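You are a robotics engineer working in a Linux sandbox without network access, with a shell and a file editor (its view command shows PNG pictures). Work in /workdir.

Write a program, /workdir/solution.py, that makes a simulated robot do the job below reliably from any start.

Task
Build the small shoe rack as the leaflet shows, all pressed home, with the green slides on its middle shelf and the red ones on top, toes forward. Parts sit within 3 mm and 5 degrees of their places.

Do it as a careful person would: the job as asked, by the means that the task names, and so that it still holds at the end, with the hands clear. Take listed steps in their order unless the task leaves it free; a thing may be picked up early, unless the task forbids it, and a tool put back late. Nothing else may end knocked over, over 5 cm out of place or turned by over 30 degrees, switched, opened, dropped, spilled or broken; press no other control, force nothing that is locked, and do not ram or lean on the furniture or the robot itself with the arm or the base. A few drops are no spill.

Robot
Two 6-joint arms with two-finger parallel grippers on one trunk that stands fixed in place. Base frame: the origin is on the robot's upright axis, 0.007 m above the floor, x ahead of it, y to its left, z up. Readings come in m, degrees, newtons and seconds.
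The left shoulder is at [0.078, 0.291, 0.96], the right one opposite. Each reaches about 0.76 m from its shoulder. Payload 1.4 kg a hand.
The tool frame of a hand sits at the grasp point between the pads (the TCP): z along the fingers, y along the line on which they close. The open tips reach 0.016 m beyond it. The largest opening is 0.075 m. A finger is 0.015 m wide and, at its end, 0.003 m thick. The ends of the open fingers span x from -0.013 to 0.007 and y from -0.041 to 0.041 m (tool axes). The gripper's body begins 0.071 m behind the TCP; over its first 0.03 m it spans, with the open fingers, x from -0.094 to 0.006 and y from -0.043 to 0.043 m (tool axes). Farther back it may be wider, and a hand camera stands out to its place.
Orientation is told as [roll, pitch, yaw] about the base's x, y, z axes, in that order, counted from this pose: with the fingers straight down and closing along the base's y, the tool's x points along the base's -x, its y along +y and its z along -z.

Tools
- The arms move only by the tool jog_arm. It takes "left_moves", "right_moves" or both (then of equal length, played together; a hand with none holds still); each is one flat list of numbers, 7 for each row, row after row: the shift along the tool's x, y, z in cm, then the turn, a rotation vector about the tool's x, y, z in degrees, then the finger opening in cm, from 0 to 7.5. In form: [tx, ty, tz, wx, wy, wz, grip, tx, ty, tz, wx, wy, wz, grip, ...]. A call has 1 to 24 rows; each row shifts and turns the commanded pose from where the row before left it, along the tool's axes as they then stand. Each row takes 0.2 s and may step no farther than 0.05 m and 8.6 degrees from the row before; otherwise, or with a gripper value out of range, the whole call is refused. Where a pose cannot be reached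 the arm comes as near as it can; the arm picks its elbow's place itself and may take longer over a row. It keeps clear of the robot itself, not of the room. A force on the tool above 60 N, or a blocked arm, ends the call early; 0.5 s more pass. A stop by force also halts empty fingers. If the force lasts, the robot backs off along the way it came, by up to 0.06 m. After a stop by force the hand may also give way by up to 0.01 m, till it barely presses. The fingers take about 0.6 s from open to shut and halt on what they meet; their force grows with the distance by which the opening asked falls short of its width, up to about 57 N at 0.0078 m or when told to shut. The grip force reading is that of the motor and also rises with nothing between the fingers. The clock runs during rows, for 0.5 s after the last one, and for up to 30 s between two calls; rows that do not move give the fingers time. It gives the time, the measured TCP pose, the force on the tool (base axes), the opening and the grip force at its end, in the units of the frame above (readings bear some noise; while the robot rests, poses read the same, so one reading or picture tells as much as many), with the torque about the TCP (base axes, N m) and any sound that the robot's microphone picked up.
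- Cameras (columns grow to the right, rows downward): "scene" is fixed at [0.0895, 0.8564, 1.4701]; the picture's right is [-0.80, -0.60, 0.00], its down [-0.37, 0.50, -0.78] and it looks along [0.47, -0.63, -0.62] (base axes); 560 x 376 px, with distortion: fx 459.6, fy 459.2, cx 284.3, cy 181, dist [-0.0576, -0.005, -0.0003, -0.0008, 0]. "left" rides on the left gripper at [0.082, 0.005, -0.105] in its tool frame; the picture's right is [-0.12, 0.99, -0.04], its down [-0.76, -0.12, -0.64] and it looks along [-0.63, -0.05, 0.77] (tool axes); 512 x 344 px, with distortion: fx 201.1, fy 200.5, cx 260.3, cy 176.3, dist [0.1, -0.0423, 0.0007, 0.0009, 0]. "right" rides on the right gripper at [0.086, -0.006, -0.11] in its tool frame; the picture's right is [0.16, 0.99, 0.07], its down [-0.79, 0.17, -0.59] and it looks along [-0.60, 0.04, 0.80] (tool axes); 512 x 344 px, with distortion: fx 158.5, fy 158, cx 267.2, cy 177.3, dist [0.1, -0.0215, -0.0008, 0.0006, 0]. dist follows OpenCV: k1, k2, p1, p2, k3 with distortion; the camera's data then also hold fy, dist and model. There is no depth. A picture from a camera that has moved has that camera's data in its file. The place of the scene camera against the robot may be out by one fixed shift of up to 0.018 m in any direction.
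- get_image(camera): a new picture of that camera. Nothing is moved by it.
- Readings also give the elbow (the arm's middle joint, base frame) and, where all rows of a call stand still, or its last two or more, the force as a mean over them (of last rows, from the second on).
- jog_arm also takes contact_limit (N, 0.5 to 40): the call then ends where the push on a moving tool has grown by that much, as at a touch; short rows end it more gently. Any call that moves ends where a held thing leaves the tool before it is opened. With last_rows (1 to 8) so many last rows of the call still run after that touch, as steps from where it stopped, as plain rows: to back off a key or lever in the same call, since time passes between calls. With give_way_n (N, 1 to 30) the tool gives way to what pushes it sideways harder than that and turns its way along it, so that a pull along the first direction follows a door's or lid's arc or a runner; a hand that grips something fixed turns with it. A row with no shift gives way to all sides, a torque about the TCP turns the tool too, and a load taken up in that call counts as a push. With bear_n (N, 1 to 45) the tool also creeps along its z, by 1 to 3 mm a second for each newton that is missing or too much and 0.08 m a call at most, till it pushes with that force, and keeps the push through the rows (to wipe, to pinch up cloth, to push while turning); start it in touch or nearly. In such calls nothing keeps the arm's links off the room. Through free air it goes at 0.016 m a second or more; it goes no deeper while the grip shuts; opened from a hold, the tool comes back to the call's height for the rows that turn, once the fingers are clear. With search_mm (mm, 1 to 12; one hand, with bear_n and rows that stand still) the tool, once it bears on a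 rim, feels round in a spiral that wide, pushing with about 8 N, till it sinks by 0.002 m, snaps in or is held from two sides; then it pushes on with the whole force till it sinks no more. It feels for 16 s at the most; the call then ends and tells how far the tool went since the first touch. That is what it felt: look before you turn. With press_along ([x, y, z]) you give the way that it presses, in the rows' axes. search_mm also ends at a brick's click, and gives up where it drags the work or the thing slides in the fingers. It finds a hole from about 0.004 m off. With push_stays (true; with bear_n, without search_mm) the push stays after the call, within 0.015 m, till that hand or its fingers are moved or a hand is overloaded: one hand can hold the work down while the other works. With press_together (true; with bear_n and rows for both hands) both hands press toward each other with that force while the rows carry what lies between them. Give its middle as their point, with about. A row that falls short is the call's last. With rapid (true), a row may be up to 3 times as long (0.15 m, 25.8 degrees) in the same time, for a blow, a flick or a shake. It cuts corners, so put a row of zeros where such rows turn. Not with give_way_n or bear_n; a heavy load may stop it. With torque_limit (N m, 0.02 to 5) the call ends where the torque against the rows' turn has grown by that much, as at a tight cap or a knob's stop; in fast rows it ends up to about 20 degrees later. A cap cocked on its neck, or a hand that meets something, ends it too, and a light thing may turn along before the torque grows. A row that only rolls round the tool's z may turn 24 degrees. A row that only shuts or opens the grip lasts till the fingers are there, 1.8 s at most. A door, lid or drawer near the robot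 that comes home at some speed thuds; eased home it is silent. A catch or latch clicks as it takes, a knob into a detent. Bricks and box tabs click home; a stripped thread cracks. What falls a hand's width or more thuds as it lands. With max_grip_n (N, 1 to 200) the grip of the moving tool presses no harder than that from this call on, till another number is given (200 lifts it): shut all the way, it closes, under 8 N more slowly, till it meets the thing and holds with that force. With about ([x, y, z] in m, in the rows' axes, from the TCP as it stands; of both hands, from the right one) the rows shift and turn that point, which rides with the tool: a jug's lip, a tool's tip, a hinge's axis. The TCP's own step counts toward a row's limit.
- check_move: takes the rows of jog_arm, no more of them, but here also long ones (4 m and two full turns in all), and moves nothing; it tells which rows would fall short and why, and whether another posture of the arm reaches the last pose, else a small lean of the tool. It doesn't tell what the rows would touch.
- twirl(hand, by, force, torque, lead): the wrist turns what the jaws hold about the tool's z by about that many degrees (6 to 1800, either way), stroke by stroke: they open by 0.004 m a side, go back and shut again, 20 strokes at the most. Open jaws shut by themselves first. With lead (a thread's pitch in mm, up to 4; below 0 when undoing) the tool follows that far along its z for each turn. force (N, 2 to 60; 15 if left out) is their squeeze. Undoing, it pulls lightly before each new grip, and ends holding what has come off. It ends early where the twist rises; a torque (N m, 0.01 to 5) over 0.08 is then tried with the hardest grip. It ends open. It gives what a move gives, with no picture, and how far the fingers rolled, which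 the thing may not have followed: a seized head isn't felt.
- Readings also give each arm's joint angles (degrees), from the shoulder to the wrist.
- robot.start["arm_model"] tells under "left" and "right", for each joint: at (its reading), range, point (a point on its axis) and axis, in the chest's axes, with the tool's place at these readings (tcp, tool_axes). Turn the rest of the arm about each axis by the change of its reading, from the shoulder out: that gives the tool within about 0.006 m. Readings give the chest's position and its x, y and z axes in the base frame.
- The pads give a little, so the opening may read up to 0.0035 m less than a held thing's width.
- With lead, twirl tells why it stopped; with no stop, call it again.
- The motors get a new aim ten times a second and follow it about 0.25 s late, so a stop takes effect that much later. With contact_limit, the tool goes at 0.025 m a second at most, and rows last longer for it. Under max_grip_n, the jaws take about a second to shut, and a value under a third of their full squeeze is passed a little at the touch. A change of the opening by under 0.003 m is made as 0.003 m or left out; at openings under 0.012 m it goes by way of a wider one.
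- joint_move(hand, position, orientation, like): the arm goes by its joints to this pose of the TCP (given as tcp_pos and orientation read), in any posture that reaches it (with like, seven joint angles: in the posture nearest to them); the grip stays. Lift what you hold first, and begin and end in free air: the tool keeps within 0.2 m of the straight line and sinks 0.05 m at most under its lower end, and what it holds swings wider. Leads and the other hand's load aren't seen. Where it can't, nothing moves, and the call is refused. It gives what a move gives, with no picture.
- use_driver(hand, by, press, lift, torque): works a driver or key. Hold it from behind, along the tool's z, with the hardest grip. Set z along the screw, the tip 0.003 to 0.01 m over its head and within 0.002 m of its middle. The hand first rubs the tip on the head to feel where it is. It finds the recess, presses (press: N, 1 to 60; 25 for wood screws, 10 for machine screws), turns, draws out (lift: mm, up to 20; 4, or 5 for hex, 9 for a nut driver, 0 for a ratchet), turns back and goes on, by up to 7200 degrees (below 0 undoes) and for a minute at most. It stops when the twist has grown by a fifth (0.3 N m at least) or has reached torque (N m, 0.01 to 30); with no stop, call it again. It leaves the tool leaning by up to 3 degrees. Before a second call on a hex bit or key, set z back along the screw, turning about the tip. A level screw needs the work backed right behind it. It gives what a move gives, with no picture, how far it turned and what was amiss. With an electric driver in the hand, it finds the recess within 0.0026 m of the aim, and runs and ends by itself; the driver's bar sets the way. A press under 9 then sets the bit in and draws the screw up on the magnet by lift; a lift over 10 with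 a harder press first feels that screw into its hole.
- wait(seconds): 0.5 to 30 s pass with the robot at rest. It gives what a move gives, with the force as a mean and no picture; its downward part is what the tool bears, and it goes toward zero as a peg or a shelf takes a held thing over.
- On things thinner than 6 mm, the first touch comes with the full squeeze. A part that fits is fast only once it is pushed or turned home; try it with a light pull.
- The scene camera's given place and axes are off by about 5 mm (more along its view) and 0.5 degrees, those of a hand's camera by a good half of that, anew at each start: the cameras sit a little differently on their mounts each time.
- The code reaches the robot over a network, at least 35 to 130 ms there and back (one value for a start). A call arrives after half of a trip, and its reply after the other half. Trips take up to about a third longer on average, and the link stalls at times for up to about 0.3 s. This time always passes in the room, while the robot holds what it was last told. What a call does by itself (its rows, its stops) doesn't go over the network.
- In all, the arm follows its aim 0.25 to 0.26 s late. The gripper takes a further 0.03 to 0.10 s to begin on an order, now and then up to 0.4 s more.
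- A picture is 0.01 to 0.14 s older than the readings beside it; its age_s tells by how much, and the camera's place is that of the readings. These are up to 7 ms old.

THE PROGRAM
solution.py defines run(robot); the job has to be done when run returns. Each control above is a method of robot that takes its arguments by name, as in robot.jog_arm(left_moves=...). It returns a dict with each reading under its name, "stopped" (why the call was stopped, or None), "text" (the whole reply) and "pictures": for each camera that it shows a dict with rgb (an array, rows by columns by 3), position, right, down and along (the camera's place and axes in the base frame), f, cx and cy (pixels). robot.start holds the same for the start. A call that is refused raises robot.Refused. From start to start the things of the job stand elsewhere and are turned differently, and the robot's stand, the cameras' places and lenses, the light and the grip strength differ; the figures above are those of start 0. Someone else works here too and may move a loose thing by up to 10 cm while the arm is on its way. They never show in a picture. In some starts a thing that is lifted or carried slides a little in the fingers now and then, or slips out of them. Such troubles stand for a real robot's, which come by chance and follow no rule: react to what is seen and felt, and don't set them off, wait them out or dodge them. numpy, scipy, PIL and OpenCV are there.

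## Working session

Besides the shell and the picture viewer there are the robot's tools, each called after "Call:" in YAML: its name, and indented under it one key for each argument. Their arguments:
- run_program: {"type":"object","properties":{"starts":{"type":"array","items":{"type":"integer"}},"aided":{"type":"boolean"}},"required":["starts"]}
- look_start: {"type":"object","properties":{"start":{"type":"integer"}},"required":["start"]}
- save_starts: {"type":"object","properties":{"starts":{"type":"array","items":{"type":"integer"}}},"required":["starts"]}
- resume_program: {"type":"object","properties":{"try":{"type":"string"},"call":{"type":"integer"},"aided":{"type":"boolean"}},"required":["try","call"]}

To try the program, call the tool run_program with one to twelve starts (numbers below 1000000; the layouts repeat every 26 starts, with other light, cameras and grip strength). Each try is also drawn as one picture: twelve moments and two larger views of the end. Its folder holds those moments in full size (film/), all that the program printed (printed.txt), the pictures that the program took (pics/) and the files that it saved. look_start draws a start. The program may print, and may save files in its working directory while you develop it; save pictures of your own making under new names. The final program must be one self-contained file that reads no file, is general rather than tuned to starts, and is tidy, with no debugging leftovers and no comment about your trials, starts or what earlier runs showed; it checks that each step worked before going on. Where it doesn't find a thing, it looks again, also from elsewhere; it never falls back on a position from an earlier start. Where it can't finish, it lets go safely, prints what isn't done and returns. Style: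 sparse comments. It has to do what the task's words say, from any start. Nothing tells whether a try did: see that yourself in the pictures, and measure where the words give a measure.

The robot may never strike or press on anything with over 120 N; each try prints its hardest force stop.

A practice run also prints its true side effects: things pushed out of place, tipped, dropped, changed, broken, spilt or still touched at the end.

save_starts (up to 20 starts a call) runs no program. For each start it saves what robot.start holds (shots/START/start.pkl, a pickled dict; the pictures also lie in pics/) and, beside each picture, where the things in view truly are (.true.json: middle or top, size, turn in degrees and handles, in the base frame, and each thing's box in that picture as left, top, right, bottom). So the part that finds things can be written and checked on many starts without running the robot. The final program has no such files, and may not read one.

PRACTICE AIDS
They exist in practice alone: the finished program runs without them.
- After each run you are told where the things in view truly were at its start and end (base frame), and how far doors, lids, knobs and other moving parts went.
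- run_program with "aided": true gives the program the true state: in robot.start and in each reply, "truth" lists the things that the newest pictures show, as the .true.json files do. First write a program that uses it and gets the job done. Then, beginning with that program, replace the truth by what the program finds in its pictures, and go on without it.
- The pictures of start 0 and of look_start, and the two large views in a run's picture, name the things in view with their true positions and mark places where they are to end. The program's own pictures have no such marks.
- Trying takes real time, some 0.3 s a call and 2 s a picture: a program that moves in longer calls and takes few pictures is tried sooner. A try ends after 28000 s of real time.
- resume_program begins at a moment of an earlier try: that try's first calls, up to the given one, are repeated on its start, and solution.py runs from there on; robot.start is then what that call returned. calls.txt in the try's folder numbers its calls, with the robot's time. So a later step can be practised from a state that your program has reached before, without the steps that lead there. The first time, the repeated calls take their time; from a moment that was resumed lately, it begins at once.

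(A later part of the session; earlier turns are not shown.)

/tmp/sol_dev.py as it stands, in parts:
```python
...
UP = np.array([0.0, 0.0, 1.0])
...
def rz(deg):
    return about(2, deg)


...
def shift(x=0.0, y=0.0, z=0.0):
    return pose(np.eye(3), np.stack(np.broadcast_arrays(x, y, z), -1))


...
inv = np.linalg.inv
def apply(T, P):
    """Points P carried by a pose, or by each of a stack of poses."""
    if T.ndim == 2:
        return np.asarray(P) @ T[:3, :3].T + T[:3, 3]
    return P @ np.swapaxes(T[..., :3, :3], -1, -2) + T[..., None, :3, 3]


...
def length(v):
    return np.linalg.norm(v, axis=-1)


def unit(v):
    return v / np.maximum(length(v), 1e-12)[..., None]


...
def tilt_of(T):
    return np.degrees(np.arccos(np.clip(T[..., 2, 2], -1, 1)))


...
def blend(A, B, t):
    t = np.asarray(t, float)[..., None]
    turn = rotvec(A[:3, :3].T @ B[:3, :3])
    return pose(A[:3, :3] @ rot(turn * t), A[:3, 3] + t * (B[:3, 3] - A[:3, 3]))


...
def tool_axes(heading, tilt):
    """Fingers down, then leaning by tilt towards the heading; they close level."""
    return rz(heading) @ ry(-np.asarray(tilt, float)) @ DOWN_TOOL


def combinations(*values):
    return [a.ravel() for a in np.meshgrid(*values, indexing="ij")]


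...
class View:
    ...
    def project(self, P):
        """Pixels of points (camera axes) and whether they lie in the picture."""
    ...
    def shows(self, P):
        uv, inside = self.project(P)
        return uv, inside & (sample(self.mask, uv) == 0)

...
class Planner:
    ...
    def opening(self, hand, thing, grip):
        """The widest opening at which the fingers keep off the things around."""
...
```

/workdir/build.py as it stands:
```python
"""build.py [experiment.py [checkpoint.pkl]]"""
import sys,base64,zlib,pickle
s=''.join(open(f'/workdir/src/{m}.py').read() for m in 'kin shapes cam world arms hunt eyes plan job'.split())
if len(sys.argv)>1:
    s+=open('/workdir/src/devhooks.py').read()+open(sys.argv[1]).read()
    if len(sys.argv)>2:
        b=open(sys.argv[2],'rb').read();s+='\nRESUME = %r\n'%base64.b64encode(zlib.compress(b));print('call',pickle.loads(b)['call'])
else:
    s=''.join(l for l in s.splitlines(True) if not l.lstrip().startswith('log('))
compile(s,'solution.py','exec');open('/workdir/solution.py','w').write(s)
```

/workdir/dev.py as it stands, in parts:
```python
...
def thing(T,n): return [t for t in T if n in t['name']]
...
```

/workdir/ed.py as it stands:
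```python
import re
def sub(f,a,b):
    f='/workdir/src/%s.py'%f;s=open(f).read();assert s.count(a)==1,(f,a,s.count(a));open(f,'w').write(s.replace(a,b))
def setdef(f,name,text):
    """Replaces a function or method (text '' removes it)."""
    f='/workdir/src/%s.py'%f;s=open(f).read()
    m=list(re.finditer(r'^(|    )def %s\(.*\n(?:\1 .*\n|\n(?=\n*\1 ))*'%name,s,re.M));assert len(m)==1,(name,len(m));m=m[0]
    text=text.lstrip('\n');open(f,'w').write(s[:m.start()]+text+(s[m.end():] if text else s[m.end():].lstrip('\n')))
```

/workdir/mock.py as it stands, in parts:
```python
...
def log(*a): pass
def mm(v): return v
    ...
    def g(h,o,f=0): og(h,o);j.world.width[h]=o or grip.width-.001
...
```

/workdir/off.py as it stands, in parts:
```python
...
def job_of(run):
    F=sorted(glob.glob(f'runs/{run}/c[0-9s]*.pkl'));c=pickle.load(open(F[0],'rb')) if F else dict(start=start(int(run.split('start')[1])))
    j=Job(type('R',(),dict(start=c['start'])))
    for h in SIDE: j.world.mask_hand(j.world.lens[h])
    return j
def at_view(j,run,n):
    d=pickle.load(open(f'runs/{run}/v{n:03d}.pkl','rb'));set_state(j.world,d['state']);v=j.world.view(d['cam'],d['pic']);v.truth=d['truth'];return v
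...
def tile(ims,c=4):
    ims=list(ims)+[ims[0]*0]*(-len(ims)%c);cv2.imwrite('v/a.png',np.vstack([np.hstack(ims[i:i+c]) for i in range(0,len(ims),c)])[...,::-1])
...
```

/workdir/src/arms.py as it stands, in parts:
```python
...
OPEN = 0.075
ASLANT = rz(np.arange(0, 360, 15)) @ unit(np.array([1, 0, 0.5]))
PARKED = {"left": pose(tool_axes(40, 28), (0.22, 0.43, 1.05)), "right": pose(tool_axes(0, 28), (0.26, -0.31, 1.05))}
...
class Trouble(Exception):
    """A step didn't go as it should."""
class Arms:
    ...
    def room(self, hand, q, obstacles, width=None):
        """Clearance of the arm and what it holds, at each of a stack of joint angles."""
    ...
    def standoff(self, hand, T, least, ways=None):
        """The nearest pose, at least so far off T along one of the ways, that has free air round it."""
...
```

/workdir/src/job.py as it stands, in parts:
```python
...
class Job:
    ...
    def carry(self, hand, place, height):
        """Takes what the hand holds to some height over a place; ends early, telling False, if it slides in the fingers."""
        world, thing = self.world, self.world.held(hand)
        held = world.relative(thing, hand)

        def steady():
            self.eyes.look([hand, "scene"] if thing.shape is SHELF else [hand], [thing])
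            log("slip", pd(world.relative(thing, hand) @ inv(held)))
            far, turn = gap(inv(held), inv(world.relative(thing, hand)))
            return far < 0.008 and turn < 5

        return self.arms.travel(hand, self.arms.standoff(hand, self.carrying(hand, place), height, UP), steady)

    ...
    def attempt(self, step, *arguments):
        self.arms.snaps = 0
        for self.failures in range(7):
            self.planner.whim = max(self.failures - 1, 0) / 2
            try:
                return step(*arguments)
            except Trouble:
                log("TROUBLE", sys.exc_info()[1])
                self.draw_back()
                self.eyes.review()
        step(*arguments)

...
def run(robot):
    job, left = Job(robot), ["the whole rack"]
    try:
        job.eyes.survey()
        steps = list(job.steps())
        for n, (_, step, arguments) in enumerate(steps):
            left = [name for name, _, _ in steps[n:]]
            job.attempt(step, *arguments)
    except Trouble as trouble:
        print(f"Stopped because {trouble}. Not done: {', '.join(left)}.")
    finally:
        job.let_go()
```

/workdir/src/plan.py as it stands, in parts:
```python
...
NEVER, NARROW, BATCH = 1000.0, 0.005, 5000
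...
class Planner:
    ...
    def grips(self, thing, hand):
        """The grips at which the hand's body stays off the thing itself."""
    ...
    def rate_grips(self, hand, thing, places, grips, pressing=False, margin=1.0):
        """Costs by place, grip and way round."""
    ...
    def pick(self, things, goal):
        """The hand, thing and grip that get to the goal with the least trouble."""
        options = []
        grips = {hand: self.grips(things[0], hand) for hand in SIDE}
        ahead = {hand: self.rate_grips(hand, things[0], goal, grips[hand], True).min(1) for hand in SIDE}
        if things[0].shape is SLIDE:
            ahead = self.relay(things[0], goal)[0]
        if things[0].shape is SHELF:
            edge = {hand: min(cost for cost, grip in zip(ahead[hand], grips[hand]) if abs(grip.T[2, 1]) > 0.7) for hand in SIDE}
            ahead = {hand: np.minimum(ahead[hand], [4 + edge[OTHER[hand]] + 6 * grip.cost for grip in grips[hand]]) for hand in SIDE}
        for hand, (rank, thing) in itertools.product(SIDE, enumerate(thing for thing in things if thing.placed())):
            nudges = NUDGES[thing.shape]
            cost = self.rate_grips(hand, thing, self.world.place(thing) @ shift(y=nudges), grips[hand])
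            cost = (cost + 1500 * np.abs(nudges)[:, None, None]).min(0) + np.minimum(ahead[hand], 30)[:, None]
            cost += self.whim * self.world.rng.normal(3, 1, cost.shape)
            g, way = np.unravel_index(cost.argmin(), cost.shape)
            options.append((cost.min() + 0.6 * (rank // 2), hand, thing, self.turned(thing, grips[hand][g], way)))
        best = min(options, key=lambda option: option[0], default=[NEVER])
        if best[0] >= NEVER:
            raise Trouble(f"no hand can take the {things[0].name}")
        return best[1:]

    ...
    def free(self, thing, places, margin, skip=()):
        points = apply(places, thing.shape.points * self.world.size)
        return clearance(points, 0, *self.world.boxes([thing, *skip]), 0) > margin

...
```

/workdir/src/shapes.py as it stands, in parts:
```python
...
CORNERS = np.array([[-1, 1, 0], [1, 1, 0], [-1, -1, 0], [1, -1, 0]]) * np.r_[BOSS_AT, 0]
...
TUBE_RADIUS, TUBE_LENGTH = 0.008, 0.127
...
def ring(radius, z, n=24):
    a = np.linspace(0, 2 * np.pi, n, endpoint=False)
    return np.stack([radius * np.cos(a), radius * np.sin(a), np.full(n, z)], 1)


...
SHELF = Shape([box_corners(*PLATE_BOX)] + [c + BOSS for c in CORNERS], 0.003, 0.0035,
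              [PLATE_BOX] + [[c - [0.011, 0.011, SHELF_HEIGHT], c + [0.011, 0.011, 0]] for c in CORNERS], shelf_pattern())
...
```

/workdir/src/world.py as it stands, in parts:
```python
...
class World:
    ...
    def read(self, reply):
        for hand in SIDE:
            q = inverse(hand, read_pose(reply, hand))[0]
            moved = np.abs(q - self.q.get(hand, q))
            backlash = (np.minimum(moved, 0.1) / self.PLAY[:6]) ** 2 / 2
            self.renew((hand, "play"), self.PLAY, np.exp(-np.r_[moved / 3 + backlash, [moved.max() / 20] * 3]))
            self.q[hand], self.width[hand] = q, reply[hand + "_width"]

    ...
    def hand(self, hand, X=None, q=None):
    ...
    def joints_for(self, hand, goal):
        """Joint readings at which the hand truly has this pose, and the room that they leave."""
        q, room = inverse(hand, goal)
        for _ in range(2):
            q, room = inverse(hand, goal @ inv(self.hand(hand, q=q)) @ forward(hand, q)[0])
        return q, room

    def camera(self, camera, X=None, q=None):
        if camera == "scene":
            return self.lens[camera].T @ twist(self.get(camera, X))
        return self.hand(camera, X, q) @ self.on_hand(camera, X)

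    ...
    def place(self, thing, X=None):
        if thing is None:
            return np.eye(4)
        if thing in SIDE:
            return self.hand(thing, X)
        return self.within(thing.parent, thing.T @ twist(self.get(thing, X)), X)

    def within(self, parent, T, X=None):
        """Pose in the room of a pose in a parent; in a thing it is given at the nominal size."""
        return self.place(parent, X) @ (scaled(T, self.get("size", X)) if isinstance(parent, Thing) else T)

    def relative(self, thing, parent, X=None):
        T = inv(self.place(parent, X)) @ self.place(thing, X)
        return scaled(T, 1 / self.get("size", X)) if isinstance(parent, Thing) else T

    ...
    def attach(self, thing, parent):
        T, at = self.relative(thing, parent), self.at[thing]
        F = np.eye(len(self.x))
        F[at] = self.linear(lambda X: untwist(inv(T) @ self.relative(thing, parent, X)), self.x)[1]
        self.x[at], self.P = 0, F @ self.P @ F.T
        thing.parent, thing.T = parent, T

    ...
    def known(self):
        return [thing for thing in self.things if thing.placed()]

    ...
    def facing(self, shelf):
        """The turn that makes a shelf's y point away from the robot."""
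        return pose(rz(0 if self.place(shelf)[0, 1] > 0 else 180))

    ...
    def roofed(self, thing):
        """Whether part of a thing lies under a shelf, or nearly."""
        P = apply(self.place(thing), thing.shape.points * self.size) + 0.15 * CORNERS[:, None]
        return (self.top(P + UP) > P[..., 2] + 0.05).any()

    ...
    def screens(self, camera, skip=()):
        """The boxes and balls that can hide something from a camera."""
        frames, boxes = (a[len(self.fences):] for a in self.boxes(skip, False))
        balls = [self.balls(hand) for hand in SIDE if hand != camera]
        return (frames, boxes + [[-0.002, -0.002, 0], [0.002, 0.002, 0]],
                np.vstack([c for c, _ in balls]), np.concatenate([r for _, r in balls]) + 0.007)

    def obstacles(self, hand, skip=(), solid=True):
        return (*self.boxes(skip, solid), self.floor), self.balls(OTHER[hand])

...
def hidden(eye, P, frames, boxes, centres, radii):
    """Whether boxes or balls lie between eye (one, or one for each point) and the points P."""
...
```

```bash
cd /workdir && cat > e.py <<'EOF'
from ed import *
sub('world','+ 0.15 * CORNERS[:, None]','+ ring(0.006, 0)[:, None]')
sub('arms','ASLANT = rz(np.arange(0, 360, 15)) @ unit(np.array([1, 0, 0.5]))','ASLANT = -tool_axes(*combinations(range(0, 360, 15), (30, 60, 75)))[..., 2]')
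sub('job','''    except Trouble as trouble:
        print(f"Stopped because''','''    except Exception as trouble:
        print(f"Stopped because''')
sub('job','''            except Trouble:
                log("TROUBLE"''','''            except (Trouble, np.linalg.LinAlgError):
                log("TROUBLE"''')
EOF
python e.py; grep -n "def ring" -A4 src/shapes.py; cat > t30.py <<'EOF'
exec(open('off.py').read())
run='041_start17';j=job_of(run);w=j.world
at_view(j,run,258);t=w.things[15];w.attach(t,'left');w.width['left']=.016;j.arms.opening['left']=0
print(w.roofed(t),[w.roofed(u) for u in w.known()]);H=w.hand('left');t0=time.time();S=j.arms.standoff('left',H,.04,ASLANT);print(mm(S[:3,3]-H[:3,3]),time.time()-t0)
q=w.joints_for('left',blend(H,S,np.linspace(0,1,8)))[0]
for s in (True,False): print(mm(j.arms.room('left',q,w.obstacles('left',[t],s))))
at_view(j,run,253);h,t,g=j.planner.pick([t],w.within(w.shelves[1],w.facing(w.shelves[1])@shift(*CORNERS[2])));print(h,180-tilt_of(g.T),g.cost,w.joints_for(h,w.place(t)@g.T))
EOF
python t30.py; (python mock.py 0 2 7 20 > /tmp/m0 & python mock.py 1 3 17 23 >/tmp/m1; wait; cat /tmp/m0 /tmp/m1)
```

```text
18:def ring(radius, z, n=24):
19-    a = np.linspace(0, 2 * np.pi, n, endpoint=False)
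20-    return np.stack([radius * np.cos(a), radius * np.sin(a), np.full(n, z)], 1)
21-
22-
True [np.False_, np.False_, np.True_, np.False_, np.False_, np.False_, np.False_, np.False_, np.True_, np.True_, np.True_, np.True_, np.False_, np.False_, np.False_, np.True_]
[-14.2  53.1  95.3] 0.2608954906463623
[-38.4 -52.  -60.  -58.2 -55.9 -53.6 -48.6 -35. ]
[ 1.6  5.4  6.4  4.3  2.8  7.2 15.9  2.3]
left 41.99999999999997 1 (array([ -2.225 ,   5.0415, 170.498 , -44.3038, -17.2177,  15.6806]), np.float64(4.5020042515179455))
0 r41 l29 r17 l11 r45 | l40 | l14 l25 | r53 (25N) l42 r35 l24 | | l14 r89 | r14 l56 | r32 l44 | | | 492s sim 46s cpu
2 l47 r41 l17 r11 l14 r90 | r48 | r0 r37 | l78 (27N) r65 l36 r29 | | r14 l90 | l14 l60 | l24 r56 | | | 526s sim 56s cpu
7 r41 l29 r11 r23 l44 | r14 r33 | l32 r33 | r59 l48 r29 r35 | | r14 l89 | l14 r48 | r44 r45 | | | 534s sim 44s cpu
20 r59 r41 r23 r11 r14 l90 | r36 | l14 r32 | r72 (25N) r72 r48 r30 | | l14 r89 | l24 r48 | r46 | | | 522s sim 42s cpu
1 l53 (27N) r29 l23 r17 l14 r90 | l14 l37 | r24 r52 | l71 (25N) r41 l42 r29 | | r14 l89 | l48 | r0 l52 | | | 502s sim 39s cpu
3 l47 l29 l24 l11 l41 | l24 l33 | r24 l14 | l72 l42 l42 l30 | | r14 l89 | r14 l48 | l0 l45 | | | 522s sim 53s cpu
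17 l23 l17 l11 l11 l-6 | l14 | r14 l15 | l42 l30 l30 l42 | | r14 l89 | l14 l37 | r32 l40 | | | 499s sim 50s cpu
23 l59 (27N) l36 l29 l11 l14 r90 | r14 r48 | r24 l24 | r65 l66 r35 l30 | | r14 l89 | l52 | l48 | | | 494s sim 37s cpu
```

```bash
cd /workdir && cat > e.py <<'EOF'
from ed import *
sub('plan','''            cost += self.whim * self.world.rng.normal(3, 1, cost.shape)
''','''            cost += self.whim * self.world.rng.normal(3, 1, cost.shape)
            if self.world.roofed(thing):
                exits = shift(*np.vstack([far * ASLANT[far * ASLANT[:, 2] < 0.06] for far in (0.06, 0.11)]).T) @ self.world.place(thing)
                cost += self.rate_grips(hand, thing, exits[self.free(thing, exits, 0.01)], grips[hand]).min(0, initial=NEVER)
''')
sub('job','''        held = world.relative(thing, hand)

''','''        held = world.relative(thing, hand)
        if world.roofed(thing):
            raise Trouble(f"the {thing.name} is still under a shelf")

''')
EOF
python e.py; sed -i 's/^at_view(j,run,253);h,t,g/at_view(j,run,253);t0=time.time();h,t,g/' t30.py; echo 'print(time.time()-t0)' >> t30.py; python t30.py 2>&1 | tail -3
```

```text
  File "src/plan.py", line 127, in pick
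    raise Trouble(f"no hand can take the {things[0].name}")
Trouble: no hand can take the tube
```

```bash
cd /workdir && python build.py x5.py
```

```text
(no output)
```

Call:
run_program:
  starts: [15,18,20,23,25,30,34,38]
  aided: true

```text
start 15: the program ran to its end; ended at 531 s after 390 calls; force stops 0; side effects: none; picture: runs/042_start15/film.png
truly, at the start (base frame, m): small blue shelf middle [0.54, 0.143, 0.757], turned -91.0 degrees; small green slide middle [0.342, 0.513, 0.766], turned -111.0 degrees; small green slide middle [0.394, -0.256, 0.766], turned -133.0 degrees; small red slide middle [0.513, 0.558, 0.766], turned -10.0 degrees; small red slide middle [0.562, -0.245, 0.766], turned -10.0 degrees; small cream shelf middle [0.495, -0.107, 0.757], turned -2.0 degrees; small pink shelf middle [0.447, 0.367, 0.757], turned -163.0 degrees; short tube middle [0.381, 0.03, 0.807], turned 103.0 degrees; short tube middle [0.336, 0.026, 0.807], turned -60.0 degrees; short tube middle [0.375, 0.095, 0.807], turned -6.0 degrees; short tube middle [0.33, 0.091, 0.807], turned -130.0 degrees; short tube middle [0.369, 0.16, 0.807], turned -28.0 degrees; short tube middle [0.324, 0.156, 0.807], turned 136.0 degrees; short tube middle [0.363, 0.225, 0.807], turned 82.0 degrees; short tube middle [0.319, 0.221, 0.807], turned -91.0 degrees; tube block middle [0.35, 0.125, 0.755], turned 95.0 degrees
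truly, at the end (base frame, m): small blue shelf middle [0.543, 0.144, 0.757], turned -91.0 degrees; small green slide middle [0.342, 0.513, 0.766], turned -111.0 degrees; small green slide middle [0.394, -0.256, 0.766], turned -133.0 degrees; small red slide middle [0.513, 0.558, 0.766], turned -10.0 degrees; small red slide middle [0.562, -0.245, 0.766], turned -10.0 degrees; small cream shelf middle [0.375, -0.146, 0.755], turned 1.0 degrees; small pink shelf middle [0.447, 0.367, 0.757], turned -163.0 degrees; short tube middle [0.6, 0.015, 0.819], turned -144.0 degrees; short tube middle [0.338, 0.024, 0.807], turned -60.0 degrees; short tube middle [0.604, 0.271, 0.819], turned 93.0 degrees; short tube middle [0.483, 0.017, 0.819], turned -91.0 degrees; short tube middle [0.487, 0.273, 0.819], turned -18.0 degrees; short tube middle [0.326, 0.154, 0.807], turned 137.0 degrees; short tube middle [0.364, 0.223, 0.807], turned 82.0 degrees; short tube middle [0.32, 0.219, 0.807], turned -91.0 degrees
{7: 5, 6: 14}
FAILED at 4 Trouble("the hands can't meet")
['the fingers missed the cream shelf', "the hands can't meet", "the hands can't meet", "the hands can't meet", "the hands can't meet", "the hands can't meet", "the hands can't meet"]
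cpu 110 MB 511

start 18: the program ran to its end; ended at 1142 s after 850 calls; force stops 0; side effects: none; picture: runs/042_start18/film.png
truly, at the start (base frame, m): small blue shelf middle [0.486, 0.059, 0.772], turned -95.0 degrees; small green slide middle [0.367, 0.477, 0.782], turned 18.0 degrees; small green slide middle [0.297, -0.328, 0.782], turned 58.0 degrees; small red slide middle [0.555, 0.442, 0.782], turned -178.0 degrees; small red slide middle [0.473, -0.364, 0.782], turned 169.0 degrees; small cream shelf middle [0.457, 0.323, 0.772], turned 175.0 degrees; small pink shelf middle [0.39, -0.173, 0.772], turned -3.0 degrees; short tube middle [0.334, -0.047, 0.828], turned -7.0 degrees; short tube middle [0.285, -0.043, 0.828], turned -110.0 degrees; short tube middle [0.34, 0.026, 0.828], turned 121.0 degrees; short tube middle [0.29, 0.029, 0.828], turned -74.0 degrees; short tube middle [0.345, 0.098, 0.828], turned -165.0 degrees; short tube middle [0.295, 0.102, 0.828], turned -41.0 degrees; short tube middle [0.35, 0.171, 0.828], turned 161.0 degrees; short tube middle [0.3, 0.174, 0.828], turned 55.0 degrees; tube block middle [0.317, 0.064, 0.769], turned 86.0 degrees
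truly, at the end (base frame, m): small blue shelf middle [0.484, 0.059, 0.772], turned -96.0 degrees; small green slide middle [0.478, 0.001, 0.949], turned 175.0 degrees; small green slide middle [0.489, 0.116, 0.949], turned 172.0 degrees; small red slide middle [0.478, 0.0, 1.084], turned 174.0 degrees; small red slide middle [0.491, 0.118, 1.084], turned 175.0 degrees; small cream shelf middle [0.484, 0.059, 0.907], turned -95.0 degrees; small pink shelf middle [0.484, 0.059, 1.042], turned 84.0 degrees; short tube middle [0.406, -0.077, 0.976], turned -84.0 degrees; short tube middle [0.433, 0.208, 0.976], turned 8.0 degrees; short tube middle [0.536, -0.089, 0.976], turned 89.0 degrees; short tube middle [0.563, 0.195, 0.976], turned 44.0 degrees; short tube middle [0.405, -0.077, 0.841], turned -137.0 degrees; short tube middle [0.433, 0.208, 0.841], turned -118.0 degrees; short tube middle [0.535, -0.09, 0.841], turned -24.0 degrees; short tube middle [0.563, 0.195, 0.841], turned 143.0 degrees
{0: 9, 14: 17}
DONE
['test drop', 'the green slide lies off its place', 'test drop']
cpu 192 MB 590

start 20: the program ran to its end; ended at 628 s after 374 calls; force stops 0; side effects: kr block tipped; kr block on the floor; kr tube4 on the floor; kr tube5 on the floor; kr tube0 is still touched; kr tube6 is still touched; picture: runs/042_start20/film.png
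truly, at the start (base frame, m): small blue shelf middle [0.581, -0.169, 0.775], turned -88.0 degrees; small green slide middle [0.382, 0.212, 0.785], turned 17.0 degrees; small green slide middle [0.448, -0.533, 0.785], turned -160.0 degrees; small red slide middle [0.574, 0.198, 0.785], turned 5.0 degrees; small red slide middle [0.622, -0.565, 0.785], turned -147.0 degrees; small cream shelf middle [0.524, -0.407, 0.775], turned 179.0 degrees; small pink shelf middle [0.527, 0.081, 0.775], turned 1.0 degrees; short tube middle [0.388, -0.045, 0.829], turned 25.0 degrees; short tube middle [0.436, -0.046, 0.829], turned 56.0 degrees; short tube middle [0.386, -0.114, 0.829], turned 133.0 degrees; short tube middle [0.433, -0.116, 0.829], turned -89.0 degrees; short tube middle [0.383, -0.184, 0.829], turned -116.0 degrees; short tube middle [0.431, -0.185, 0.829], turned 137.0 degrees; short tube middle [0.381, -0.253, 0.829], turned 57.0 degrees; short tube middle [0.428, -0.255, 0.829], turned 47.0 degrees; tube block middle [0.408, -0.15, 0.773], turned -92.0 degrees
truly, at the end (base frame, m): small blue shelf middle [0.403, -0.131, 0.801], turned -114.0 degrees; small green slide middle [0.382, 0.212, 0.785], turned 17.0 degrees; small green slide middle [0.448, -0.533, 0.785], turned -160.0 degrees; small red slide middle [0.574, 0.198, 0.785], turned 5.0 degrees; small red slide middle [0.622, -0.565, 0.785], turned -147.0 degrees; small cream shelf middle [0.524, -0.407, 0.775], turned 179.0 degrees; small pink shelf middle [0.527, 0.081, 0.775], turned 0.0 degrees; short tube middle [0.086, 0.042, 0.148], turned -157.0 degrees; short tube middle [0.033, -0.227, 0.054], turned -61.0 degrees; short tube middle [0.092, 0.137, 0.054], turned 45.0 degrees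; short tube middle [0.15, -0.138, 0.054], turned -52.0 degrees; short tube middle [0.642, -0.676, 0.017], turned -48.0 degrees; short tube middle [0.516, -0.034, 0.87], turned 35.0 degrees; short tube middle [0.403, -0.283, 0.864], turned -7.0 degrees; rack board middle [0.524, -0.171, 0.755], turned -88.0 degrees; rack leaflet middle [0.865, 0.08, 0.872], turned -98.0 degrees
{2: 5, 15: 13}
FAILED at 2 Trouble("the blue shelf isn't seen where it should be")
['test drop', "the blue shelf isn't seen where it should be", "the blue shelf isn't seen where it should be", "the blue shelf isn't seen where it should be", "the blue shelf isn't seen where it should be", "the blue shelf isn't seen where it should be", "the blue shelf isn't seen where it should be"]
cpu 260 MB 554

start 23: the program ran to its end; ended at 433 s after 315 calls; force stops 0; side effects: kr tube0 is still touched; kr tube0 does not stay where it was left; picture: runs/042_start23/film.png
truly, at the start (base frame, m): small blue shelf middle [0.537, 0.07, 0.774], turned -97.0 degrees; small green slide middle [0.539, -0.299, 0.785], turned -10.0 degrees; small green slide middle [0.338, -0.291, 0.785], turned 175.0 degrees; small red slide middle [0.438, 0.471, 0.785], turned -175.0 degrees; small red slide middle [0.631, 0.44, 0.785], turned 154.0 degrees; small cream shelf middle [0.513, 0.321, 0.774], turned 173.0 degrees; small pink shelf middle [0.453, -0.166, 0.774], turned 173.0 degrees; short tube middle [0.348, 0.187, 0.831], turned -6.0 degrees; short tube middle [0.398, 0.187, 0.831], turned -153.0 degrees; short tube middle [0.348, 0.115, 0.831], turned -95.0 degrees; short tube middle [0.398, 0.114, 0.831], turned -88.0 degrees; short tube middle [0.348, 0.042, 0.831],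 turned -23.0 degrees; short tube middle [0.397, 0.042, 0.831], turned -7.0 degrees; short tube middle [0.347, -0.031, 0.831], turned 44.0 degrees; short tube middle [0.397, -0.031, 0.831], turned -14.0 degrees; tube block middle [0.373, 0.078, 0.772], turned -90.0 degrees
truly, at the end (base frame, m): small blue shelf middle [0.49, 0.548, 0.794], turned -92.0 degrees; small green slide middle [0.539, -0.299, 0.785], turned -10.0 degrees; small green slide middle [0.338, -0.291, 0.785], turned 175.0 degrees; small red slide middle [0.426, 0.465, 0.785], turned 172.0 degrees; small red slide middle [0.548, 0.547, 0.772], turned 178.0 degrees; small cream shelf middle [0.513, 0.315, 0.774], turned 172.0 degrees; small pink shelf middle [0.453, -0.166, 0.774], turned 173.0 degrees; short tube middle [0.563, 0.409, 0.863], turned 6.0 degrees; short tube middle [0.696, 0.381, 0.766], turned -150.0 degrees; short tube middle [0.349, 0.115, 0.831], turned -96.0 degrees; short tube middle [0.399, 0.114, 0.831], turned -88.0 degrees; short tube middle [0.348, 0.042, 0.831], turned -23.0 degrees; short tube middle [0.398, 0.042, 0.831], turned -8.0 degrees; short tube middle [0.347, -0.031, 0.831], turned 44.0 degrees; short tube middle [0.397, -0.031, 0.831], turned -13.0 degrees; rack leaflet middle [0.841, 0.337, 0.876], turned -102.0 degrees
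{1: 10, 15: 13}
FAILED at 1 Trouble("the blue shelf isn't seen where it should be")
['test drop', "the blue shelf isn't seen where it should be", "the blue shelf isn't seen where it should be", "the blue shelf isn't seen where it should be", "the blue shelf isn't seen where it should be", "the blue shelf isn't seen where it should be", "the blue shelf isn't seen where it should be"]
cpu 180 MB 521

start 25: the program ran to its end; ended at 1410 s after 987 calls; force stops 0; side effects: none; picture: runs/042_start25/film.png
truly, at the start (base frame, m): small blue shelf middle [0.516, 0.111, 0.769], turned -106.0 degrees; small green slide middle [0.344, 0.522, 0.779], turned -180.0 degrees; small green slide middle [0.584, 0.494, 0.779], turned 14.0 degrees; small red slide middle [0.384, -0.286, 0.779], turned 8.0 degrees; small red slide middle [0.545, -0.288, 0.779], turned 167.0 degrees; small cream shelf middle [0.486, -0.151, 0.769], turned 1.0 degrees; small pink shelf middle [0.49, 0.364, 0.769], turned 176.0 degrees; short tube middle [0.367, 0.024, 0.824], turned 83.0 degrees; short tube middle [0.319, 0.027, 0.824], turned 158.0 degrees; short tube middle [0.371, 0.095, 0.824], turned -112.0 degrees; short tube middle [0.323, 0.097, 0.824], turned 150.0 degrees; short tube middle [0.375, 0.165, 0.824], turned -141.0 degrees; short tube middle [0.327, 0.168, 0.824], turned -129.0 degrees; short tube middle [0.379, 0.235, 0.824], turned 49.0 degrees; short tube middle [0.331, 0.238, 0.824], turned -11.0 degrees; tube block middle [0.349, 0.131, 0.767], turned 87.0 degrees
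truly, at the end (base frame, m): small blue shelf middle [0.512, 0.106, 0.769], turned -105.0 degrees; small green slide middle [0.498, 0.052, 0.941], turned 166.0 degrees; small green slide middle [0.526, 0.161, 0.941], turned 165.0 degrees; small red slide middle [0.527, 0.161, 1.072], turned 165.0 degrees; small red slide middle [0.496, 0.052, 1.072], turned 166.0 degrees; small cream shelf middle [0.512, 0.106, 0.9], turned 75.0 degrees; small pink shelf middle [0.512, 0.106, 1.031], turned 75.0 degrees; short tube middle [0.609, 0.224, 0.836], turned -169.0 degrees; short tube middle [0.537, -0.044, 0.836], turned 101.0 degrees; short tube middle [0.415, -0.011, 0.836], turned 157.0 degrees; short tube middle [0.536, -0.044, 0.967], turned 124.0 degrees; short tube middle [0.487, 0.257, 0.836], turned 148.0 degrees; short tube middle [0.609, 0.224, 0.967], turned -20.0 degrees; short tube middle [0.487, 0.257, 0.967], turned 82.0 degrees; short tube middle [0.414, -0.011, 0.967], turned -7.0 degrees; tube block middle [0.351, 0.131, 0.767], turned 86.0 degrees
{2: 12, 14: 7}
DONE
['test drop', 'the green slide lies off its place', 'test drop', 'the red slide lies off its place']
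cpu 280 MB 548

start 30: the program ran to its end; ended at 1330 s after 943 calls; force stops 0; side effects: none; picture: runs/042_start30/film.png
truly, at the start (base frame, m): small blue shelf middle [0.597, 0.027, 0.772], turned -93.0 degrees; small green slide middle [0.497, 0.421, 0.782], turned 20.0 degrees; small green slide middle [0.583, -0.37, 0.782], turned -26.0 degrees; small red slide middle [0.436, -0.361, 0.782], turned -15.0 degrees; small red slide middle [0.668, 0.406, 0.782], turned -171.0 degrees; small cream shelf middle [0.533, -0.21, 0.772], turned -3.0 degrees; small pink shelf middle [0.592, 0.272, 0.772], turned -176.0 degrees; short tube middle [0.45, -0.081, 0.827], turned -48.0 degrees; short tube middle [0.402, -0.076, 0.827], turned 36.0 degrees; short tube middle [0.456, -0.011, 0.827], turned 125.0 degrees; short tube middle [0.408, -0.006, 0.827], turned -21.0 degrees; short tube middle [0.463, 0.059, 0.827], turned 8.0 degrees; short tube middle [0.415, 0.063, 0.827], turned -116.0 degrees; short tube middle [0.47, 0.129, 0.827], turned 24.0 degrees; short tube middle [0.422, 0.133, 0.827], turned -103.0 degrees; tube block middle [0.436, 0.026, 0.77], turned 85.0 degrees
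truly, at the end (base frame, m): small blue shelf middle [0.595, 0.024, 0.772], turned -93.0 degrees; small green slide middle [0.593, -0.031, 0.943], turned 177.0 degrees; small green slide middle [0.597, 0.08, 0.943], turned 177.0 degrees; small red slide middle [0.598, 0.08, 1.074], turned 177.0 degrees; small red slide middle [0.592, -0.032, 1.074], turned 177.0 degrees; small cream shelf middle [0.595, 0.024, 0.903], turned 87.0 degrees; small pink shelf middle [0.595, 0.024, 1.033], turned 87.0 degrees; short tube middle [0.651, -0.117, 0.839], turned -150.0 degrees; short tube middle [0.665, 0.159, 0.839], turned 69.0 degrees; short tube middle [0.525, -0.111, 0.839], turned 99.0 degrees; short tube middle [0.652, -0.117, 0.969], turned -48.0 degrees; short tube middle [0.539, 0.166, 0.839], turned 55.0 degrees; short tube middle [0.526, -0.111, 0.969], turned 157.0 degrees; short tube middle [0.539, 0.165, 0.969], turned 100.0 degrees; short tube middle [0.665, 0.159, 0.969], turned -99.0 degrees
{10: 7, 14: 14}
DONE
['test drop', 'test drop', 'the red slide lies off its place']
cpu 213 MB 556

start 34: the program ran to its end; ended at 828 s after 612 calls; force stops 0; side effects: kr middle is still touched; kr middle does not stay where it was left; kr tube2 does not stay where it was left; kr tube1 does not stay where it was left; kr tube3 does not stay where it was left; picture: runs/042_start34/film.png
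truly, at the start (base frame, m): small blue shelf middle [0.487, -0.007, 0.773], turned -110.0 degrees; small green slide middle [0.414, -0.359, 0.783], turned 169.0 degrees; small green slide middle [0.63, 0.378, 0.783], turned -152.0 degrees; small red slide middle [0.276, -0.337, 0.783], turned 143.0 degrees; small red slide middle [0.442, 0.423, 0.783], turned 172.0 degrees; small cream shelf middle [0.394, -0.234, 0.773], turned -14.0 degrees; small pink shelf middle [0.473, 0.272, 0.773], turned 166.0 degrees; short tube middle [0.344, -0.04, 0.825], turned 144.0 degrees; short tube middle [0.299, -0.03, 0.825], turned -85.0 degrees; short tube middle [0.358, 0.025, 0.825], turned 127.0 degrees; short tube middle [0.313, 0.035, 0.825], turned -105.0 degrees; short tube middle [0.372, 0.091, 0.825], turned 32.0 degrees; short tube middle [0.327, 0.1, 0.825], turned 140.0 degrees; short tube middle [0.386, 0.156, 0.825], turned 168.0 degrees; short tube middle [0.341, 0.166, 0.825], turned 29.0 degrees; tube block middle [0.342, 0.063, 0.771], turned 78.0 degrees
truly, at the end (base frame, m): small blue shelf middle [0.482, 0.153, 0.885], turned -117.0 degrees; small green slide middle [0.301, -0.16, 0.783], turned -131.0 degrees; small green slide middle [0.3, -0.078, 0.792], turned 162.0 degrees; small red slide middle [0.272, -0.357, 0.783], turned 154.0 degrees; small red slide middle [0.442, 0.423, 0.783], turned 172.0 degrees; small cream shelf middle [0.55, 0.175, 0.987], turned 63.0 degrees; small pink shelf middle [0.473, 0.272, 0.773], turned 166.0 degrees; short tube middle [0.614, 0.236, 0.858], turned -97.0 degrees; short tube middle [0.42, 0.092, 1.017], turned -63.0 degrees; short tube middle [0.508, 0.024, 0.973], turned 81.0 degrees; short tube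 middle [0.525, 0.304, 0.902], turned 170.0 degrees; short tube middle [0.444, -0.245, 0.766], turned 61.0 degrees; short tube middle [0.682, 0.257, 0.96], turned -164.0 degrees; short tube middle [0.392, 0.154, 0.825], turned 177.0 degrees; short tube middle [0.35, 0.172, 0.825], turned 26.0 degrees; rack leaflet middle [0.852, 0.214, 0.87], turned -94.0 degrees
{8: 17, 15: 5}
FAILED at 8 Trouble("the cream shelf isn't seen where it should be")
['test drop', "the cream shelf isn't seen where it should be", "the cream shelf isn't seen where it should be", "the cream shelf isn't seen where it should be", "the cream shelf isn't seen where it should be", "the cream shelf isn't seen where it should be", "the cream shelf isn't seen where it should be"]
cpu 265 MB 574

start 38: the program ran to its end; ended at 2805 s after 1142 calls; force stops 0; side effects: kr tube0 on the floor; kr tube6 on the floor; kr base is still touched; kr tube1 is still touched; kr tube3 is still touched; kr tube7 is still touched; picture: runs/042_start38/film.png
truly, at the start (base frame, m): small blue shelf middle [0.505, -0.05, 0.774], turned -76.0 degrees; small green slide middle [0.634, -0.411, 0.784], turned 55.0 degrees; small green slide middle [0.482, -0.449, 0.784], turned 34.0 degrees; small red slide middle [0.431, 0.323, 0.784], turned -170.0 degrees; small red slide middle [0.258, 0.293, 0.784], turned -157.0 degrees; small cream shelf middle [0.392, 0.182, 0.774], turned 14.0 degrees; small pink shelf middle [0.454, -0.314, 0.768], turned -163.0 degrees; short tube middle [0.417, -0.184, 0.83], turned 152.0 degrees; short tube middle [0.37, -0.2, 0.83], turned 111.0 degrees; short tube middle [0.394, -0.115, 0.83], turned 26.0 degrees; short tube middle [0.347, -0.132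, 0.83], turned -2.0 degrees; short tube middle [0.37, -0.047, 0.83], turned 22.0 degrees; short tube middle [0.323, -0.063, 0.83], turned 29.0 degrees; short tube middle [0.346, 0.022, 0.83], turned 3.0 degrees; short tube middle [0.299, 0.006, 0.83], turned -32.0 degrees; tube block middle [0.358, -0.089, 0.772], turned 109.0 degrees
truly, at the end (base frame, m): small blue shelf middle [0.153, 0.056, 0.862], turned -154.0 degrees; small green slide middle [0.634, -0.41, 0.784], turned 55.0 degrees; small green slide middle [0.482, -0.449, 0.784], turned 34.0 degrees; small red slide middle [0.431, 0.324, 0.784], turned -170.0 degrees; small red slide middle [0.256, 0.305, 0.784], turned -169.0 degrees; small cream shelf middle [0.344, 0.207, 0.774], turned 7.0 degrees; small pink shelf middle [0.454, -0.314, 0.768], turned -163.0 degrees; short tube middle [0.176, -0.209, 0.795], turned 102.0 degrees; short tube middle [0.005, 0.054, 0.947], turned -13.0 degrees; short tube middle [0.176, -0.136, 0.799], turned -34.0 degrees; short tube middle [0.061, -0.064, 0.941], turned -92.0 degrees; short tube middle [0.317, 0.059, 0.914], turned 95.0 degrees; short tube middle [0.175, 0.01, 0.808], turned -56.0 degrees; tube block middle [0.208, -0.093, 0.75], turned 90.0 degrees; rack board middle [0.451, -0.064, 0.752], turned -76.0 degrees
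{0: 5, 6: 7}
FAILED at 3 Trouble("the blue shelf isn't seen where it should be")
['test drop', 'no hand can take the tube', 'no hand can take the tube', 'no hand can take the tube', 'no hand can take the tube', 'no hand can take the tube', 'no hand can take the tube', 'no hand can take the tube', "the tube isn't seen where it should be", 'no hand can take the tube', 'no hand can take the tube', 'no hand can take the tube']
cpu 1326 MB 945
```

```bash
cd /workdir && for s in 20 23 34 38; do echo == $s; grep "DROPPED\|TROUBLE\|hunt [0-9]\|> take\|after pressing\|ROBOT\|width\|STEP" runs/042_start$s/log.txt | grep -A9 DROPPED | cut -c1-130; done; echo == 15; grep -A40 "STEP 4" runs/042_start15/log.txt | grep -v "  view" | cut -c1-130 | head -30
```

```text
== 20
[  157 #115] DROPPED tube [ 0.3696 -0.193   0.9726]
[  157 #115] TROUBLE test drop
[  205 #149] hunt 0.24223581901233582 [ 0.6262 -0.0335  0.8399] 3.97377599636594
[  236 #155] hunt 0.22384017590614108 [ 0.6289 -0.0323  0.85  ] 1.1583695397715636
[  236 #155] > take left tube11 tilt 60
[  266 #166] width 0.0147 0.01592044323438377
[  273 #173] TROUBLE the blue shelf isn't seen where it should be
[  331 #206] TROUBLE the blue shelf isn't seen where it should be
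[  390 #239] TROUBLE the blue shelf isn't seen where it should be
[  421 #253] ROBOT None ['heard: thud, thud, thud, thud']
== 23
[  104 #78] DROPPED tube [0.5574 0.2086 0.9375]
[  104 #78] TROUBLE test drop
[  140 #108] hunt 0.24848885207463445 [ 0.5641 -0.0782  0.8532] 1.2141347065611123
[  169 #114] hunt 0.2001155366682508 [ 0.5677 -0.0765  0.8532] 3.8924479805996834
[  169 #114] > take left tube9 tilt 84
[  201 #125] width 0.0155 0.016660882956649872
[  212 #134] TROUBLE the blue shelf isn't seen where it should be
[  251 #163] TROUBLE the blue shelf isn't seen where it should be
[  287 #192] TROUBLE the blue shelf isn't seen where it should be
[  321 #221] TROUBLE the blue shelf isn't seen where it should be
== 34
[  473 #374] DROPPED tube [ 0.4753 -0.1318  1.0794]
[  473 #374] TROUBLE test drop
[  511 #405] hunt 0.23022064974464532 [0.5746 0.0967 0.9601] 1.1959513898890248
[  539 #411] hunt 0.2597309178397466 [0.5759 0.0947 0.9603] 2.4377753772674726
[  539 #411] > take left tube12 tilt 60
[  567 #422] width 0.014 0.015319996344246798
[  577 #431] TROUBLE the cream shelf isn't seen where it should be
[  606 #459] TROUBLE the cream shelf isn't seen where it should be
[  635 #487] TROUBLE the cream shelf isn't seen where it should be
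[  680 #515] TROUBLE the cream shelf isn't seen where it should be
== 38
[   44 #31] DROPPED tube [0.3765 0.0079 0.927 ]
[   44 #31] TROUBLE test drop
[   85 #63] hunt 0.15473514722007548 [0.3325 0.0399 0.8498] 8.975417698971293
[  115 #69] hunt 0.15153399923264635 [0.5882 0.0502 0.759 ] 96.05101624857194
[  149 #75] hunt 0.18336710330467912 [0.5357 0.1992 0.7937] 85.71393999397611
[  188 #81] hunt 0.12938588740290907 [0.5878 0.0086 0.7721] 76.08732081581549
[  188 #81] TROUBLE no hand can take the tube
[  246 #111] hunt 0.14614073066256 [0.3317 0.041  0.8514] 8.367031560092391
[  246 #111] TROUBLE no hand can take the tube
[  298 #141] hunt 0.14554044424071325 [0.3271 0.0442 0.851 ] 9.24200208085372
== 15
[  242 #184] STEP 4 the cream shelf
[  247 #185] > take left cream shelf1 tilt 42
[  256 #194] grip miss [-7.8 -3.6 -9.2] [-0.44 -2.46  1.4 ] nudge 0.0 30.0
[  262 #196] width 0.0 0.007453585242837051
[  262 #196] TROUBLE the fingers missed the cream shelf
[  262 #196] > draw_back
[  262 #196] > release left
[  268 #200] > review
[  277 #205] > take right cream shelf1 tilt 15
[  286 #214] grip miss [ 1.9 -2.1 -0.6] [ 0.17  0.12 -0.04] nudge 0.0 26.0
[  290 #216] width 0.0112 0.01248624895593493
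[  294 #218] > hand_over right 
[  294 #218] TROUBLE the hands can't meet
[  294 #218] > draw_back
[  301 #220] > review
```

```bash
cd /workdir && cat t26.py | cut -c1-220; grep -n "^class View" -A48 src/cam.py | cut -c1-170
```

```text
exec(open('off.py').read());exec(open('src/hunt.py').read())
run=sys.argv[1];j=job_of(run);w=j.world;N=len(glob.glob(f'runs/{run}/v*.pkl'));T={};found=[];V={}
D=pickle.load(open(f'runs/{run}/tour.pkl','rb'))
for n in range(18):
    V[n]=v=tour_view(j,D[n])
    for u in v.truth:
        if u['name']=='short tube': T[tuple(np.round(u['centre'],2))]=u['centre']
        if 'blue' in u['name']: off=apply(w.place(w.shelves[0]),SHELF.middle*w.size)-u['centre']
T=np.array(list(T.values()))+off
lost=[t for t in w.tubes if t.parent is None]
print('known',[int(length(T-apply(w.place(t),UP*TUBE_LENGTH*w.size/2)).argmin()) for t in w.tubes if t not in lost])
OLD=[]
for n in range(1,10):
    v=at_view(j,run,n);q=dict(w.q);at_view(j,run,10);cam=w.camera('scene') if v.camera=='scene' else w.hand(v.camera,q=q[v.camera])@w.on_hand(v.camera);OLD.append(Sighting(w,v,cam))
def place_found():
    for t,P in zip(lost,found): w.put(t,w.block,scaled(inv(w.place(w.block))@P,1/w.size),spread(1,1))
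for k in range(min(len(lost),6)):
    H=TubeHunt(w,OLD,[])
    for n in list(V)[:int(sys.argv[2])]:
        set_state(w,D[n]['state']);place_found();H.new.append(Sighting(w,V[n],w.camera(V[n].camera)))
    t=time.time();P,m=H.best();c=apply(P,UP*TUBE_LENGTH*w.size/2);k=length(T-c).argmin();e=(c-T[k])@P[:3,:3];found.append(P)
    print('%.2f tilt %.0f'%(m,tilt_of(P)),c.round(3),k,'across',mm(length(e[:2])),'along',mm(e[2]),'%.0fs'%(time.time()-t))
ims=[]
for P in found[:6]:
    row=[]
    for n in V:
        v=tour_view(j,D[n]);t=lost[0];t.parent,t.T=None,P;w.x[w.at[t]]=0
        uv,ok=v.shows(apply(inv(w.camera(v.camera))@P,np.array([0*UP,UP*TUBE_LENGTH*w.size])))
        row.append((ok.all()*length(uv[1]-uv[0]),n,crop(w,v,t,190)))
    ims+=[r[2] for r in sorted(row,reverse=True)[:4]]
tile(ims,8);os.rename('v/a.png',f'v/h{run[9:]}.png')
10:class View:
11-    """One picture, its lens and the camera's pose as the robot reports it."""
12-
13-    def __init__(self, camera, picture):
14-        self.camera = camera
15-        self.rgb = np.ascontiguousarray(picture["rgb"], np.uint8)
16-        self.h, self.w = self.rgb.shape[:2]
17-        u, _, vt = np.linalg.svd(np.array([picture["right"], picture["down"], picture["along"]], float).T)
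18-        self.T = pose(u @ vt, picture["position"])
19-        self.f = np.float32([picture["f"], picture.get("fy", picture["f"])])
20-        self.c = np.float32([picture["cx"], picture["cy"]])
21-        self.dist = [float(k) for k in picture.get("dist", np.zeros(5))]
22-        self.soft = cv2.GaussianBlur(self.rgb.astype(np.float32), (0, 0), 0.6)
23-        self.mask = np.zeros((self.h, self.w), np.uint8)
24-        r = np.linspace(0, 3, 600)
25-        bent = self.bend(r, 0 * r, r * r)[0]
26-        self.rim = float(r[np.argmax(np.r_[np.diff(bent) < 0.002, True])] ** 2)
27-
28-    def bend(self, x, y, r2):
29-        k1, k2, p1, p2, k3 = self.dist
30-        k = 1 + r2 * (k1 + r2 * (k2 + r2 * k3))
31-        return x * k + 2 * p1 * x * y + p2 * (r2 + 2 * x * x), y * k + p1 * (r2 + 2 * y * y) + 2 * p2 * x * y
32-
33-    def project(self, P):
34-        """Pixels of points (camera axes) and whether they lie in the picture."""
35-        z = np.maximum(P[..., 2], 1e-3)
36-        x, y = np.clip(P[..., 0] / z, -9, 9), np.clip(P[..., 1] / z, -9, 9)
37-        r2 = x * x + y * y
38-        u, v = self.bend(x, y, np.minimum(r2, self.rim))
39-        u, v = u * self.f[0] + self.c[0], v * self.f[1] + self.c[1]
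40-        inside = (u > 3) & (v > 3) & (u < self.w - 4) & (v < self.h - 4)
41-        return np.stack([u, v], -1), inside & (z > 0.01) & (r2 < 0.9 * self.rim)
42-
43-    def cover(self, pieces):
44-        for piece in pieces:
45-            cv2.fillConvexPoly(self.mask, cv2.convexHull(np.int32(self.project(piece)[0])), 255)
46-        self.mask = cv2.dilate(self.mask, np.ones((9, 9), np.uint8))
47-
48-    def shows(self, P):
49-        uv, inside = self.project(P)
50-        return uv, inside & (sample(self.mask, uv) == 0)
51-
52-    def tinted(self, colour):
53-        """How much of a colour each pixel has; for a vivid one, whatever the shade. With no colour: less shade, more hue."""
54-        if colour is None:
55-            return 2 * self.soft - 1.4 * (self.soft @ IVORY)[..., None] * IVORY
56-        image = self.soft @ np.float32(TINTS[colour])
57-        return 300 * image / (self.soft.sum(2) + 30) if colour in VIVID else image
58-
```

```bash
cd /workdir && cat > hl.py <<'EOF'
exec(open('off.py').read());import re
RUNS=['041_start%d'%s for s in (2,14,17,19,21)]+['042_start%d'%s for s in (18,20,23,25,30,34,38)]
def event(run):
    L=open(f'runs/{run}/log.txt').read()
    if '> hunt' not in L: return
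    vs=lambda t:[int(a) for a in re.findall(r'view (\d+) ',t)]
    a,b=L.split('> hunt',1);new=vs(a.split('> review')[-1]);old=vs(L.split('STEP 0')[0]);close=vs(re.split('> take|TROUBLE',b)[0])
    j=job_of(run);w=j.world;T={}
    for n in new+close:
        v=at_view(j,run,n)
        for u in v.truth:
            if u['name']=='short tube': T[tuple(np.round(u['centre'],2))]=u
            if 'blue' in u['name']: off=apply(w.place(w.shelves[0]),SHELF.middle*w.size)-u['centre']
    at_view(j,run,new[-1]);K=np.array([apply(w.place(t),UP*TUBE_LENGTH*w.size/2) for t in w.tubes if t.parent is not None])
    u=max(T.values(),key=lambda u:length(K-u['centre']-off).min())
    return j,old,new,close,u['centre']+off,u,length(K-u['centre']-off).min()
def around(w,v,c,size=190):
    C=apply(inv(w.camera(v.camera)),c);uv=v.project(C)[0];k=size/2/(.1*v.f[0]/C[2])
    im=cv2.warpAffine(v.rgb,np.array([[k,0,size/2-k*uv[0]],[0,k,size/2-k*uv[1]]]),(size,size),flags=cv2.INTER_CUBIC);cv2.circle(im,(size//2,size//2),2,(255,0,255),-1)
    return im if v.camera=='scene' else im[::-1,::-1]
EOF
cat > t31.py <<'EOF'
exec(open('hl.py').read());ims=[]
for run in ['042_start%d'%s for s in (20,23,34,38)]:
    j,old,new,close,c,u,d=event(run);w=j.world;print(run,c,mm(d),{k:v for k,v in u.items() if k not in('name','box')},len(new))
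    row=[]
    for n in new:
        v=at_view(j,run,n);cam=w.camera(v.camera);C=apply(inv(cam),c[None])
        if v.shows(C)[1][0] and not hidden(cam[:3,3],c[None]+.005*UP,*w.screens(v.camera))[0]: row.append((v.f[0]/length(C[0]),n,around(w,v,c,240)))
    print(len(row));ims+=([r[2] for r in sorted(row,reverse=True)[::max(len(row)//6,1)]]+[np.zeros((240,240,3),np.uint8)]*6)[:6]
tile(ims,6)
EOF
python t31.py
```

```text
042_start20 [ 0.3778 -0.1967  0.8263] 47.1 {'centre': [0.386, -0.184, 0.829], 'size': [0.016, 0.016, 0.126], 'yaw': -128.0, 'tilt': 0, 'foot_top_z': [0.766, 0.892]} 18
9
042_start23 [0.5127 0.2119 0.8535] 148.0 {'centre': [0.513, 0.201, 0.856], 'size': [0.017, 0.017, 0.132], 'yaw': -129.0, 'tilt': 0, 'foot_top_z': [0.79, 0.922]} 18
11
042_start34 [ 0.4331 -0.2511  0.7642] 127.1 {'centre': [0.444, -0.245, 0.766], 'size': [0.015, 0.015, 0.121], 'yaw': 61.0, 'tilt': 90, 'foot_top_z': [0.756, 0.777]} 18
6
042_start38 [0.3418 0.0163 0.8282] 40.8 {'centre': [0.339, 0.019, 0.831], 'size': [0.017, 0.017, 0.132], 'yaw': 8.0, 'tilt': 8, 'foot_top_z': [0.764, 0.897]} 18
16
```

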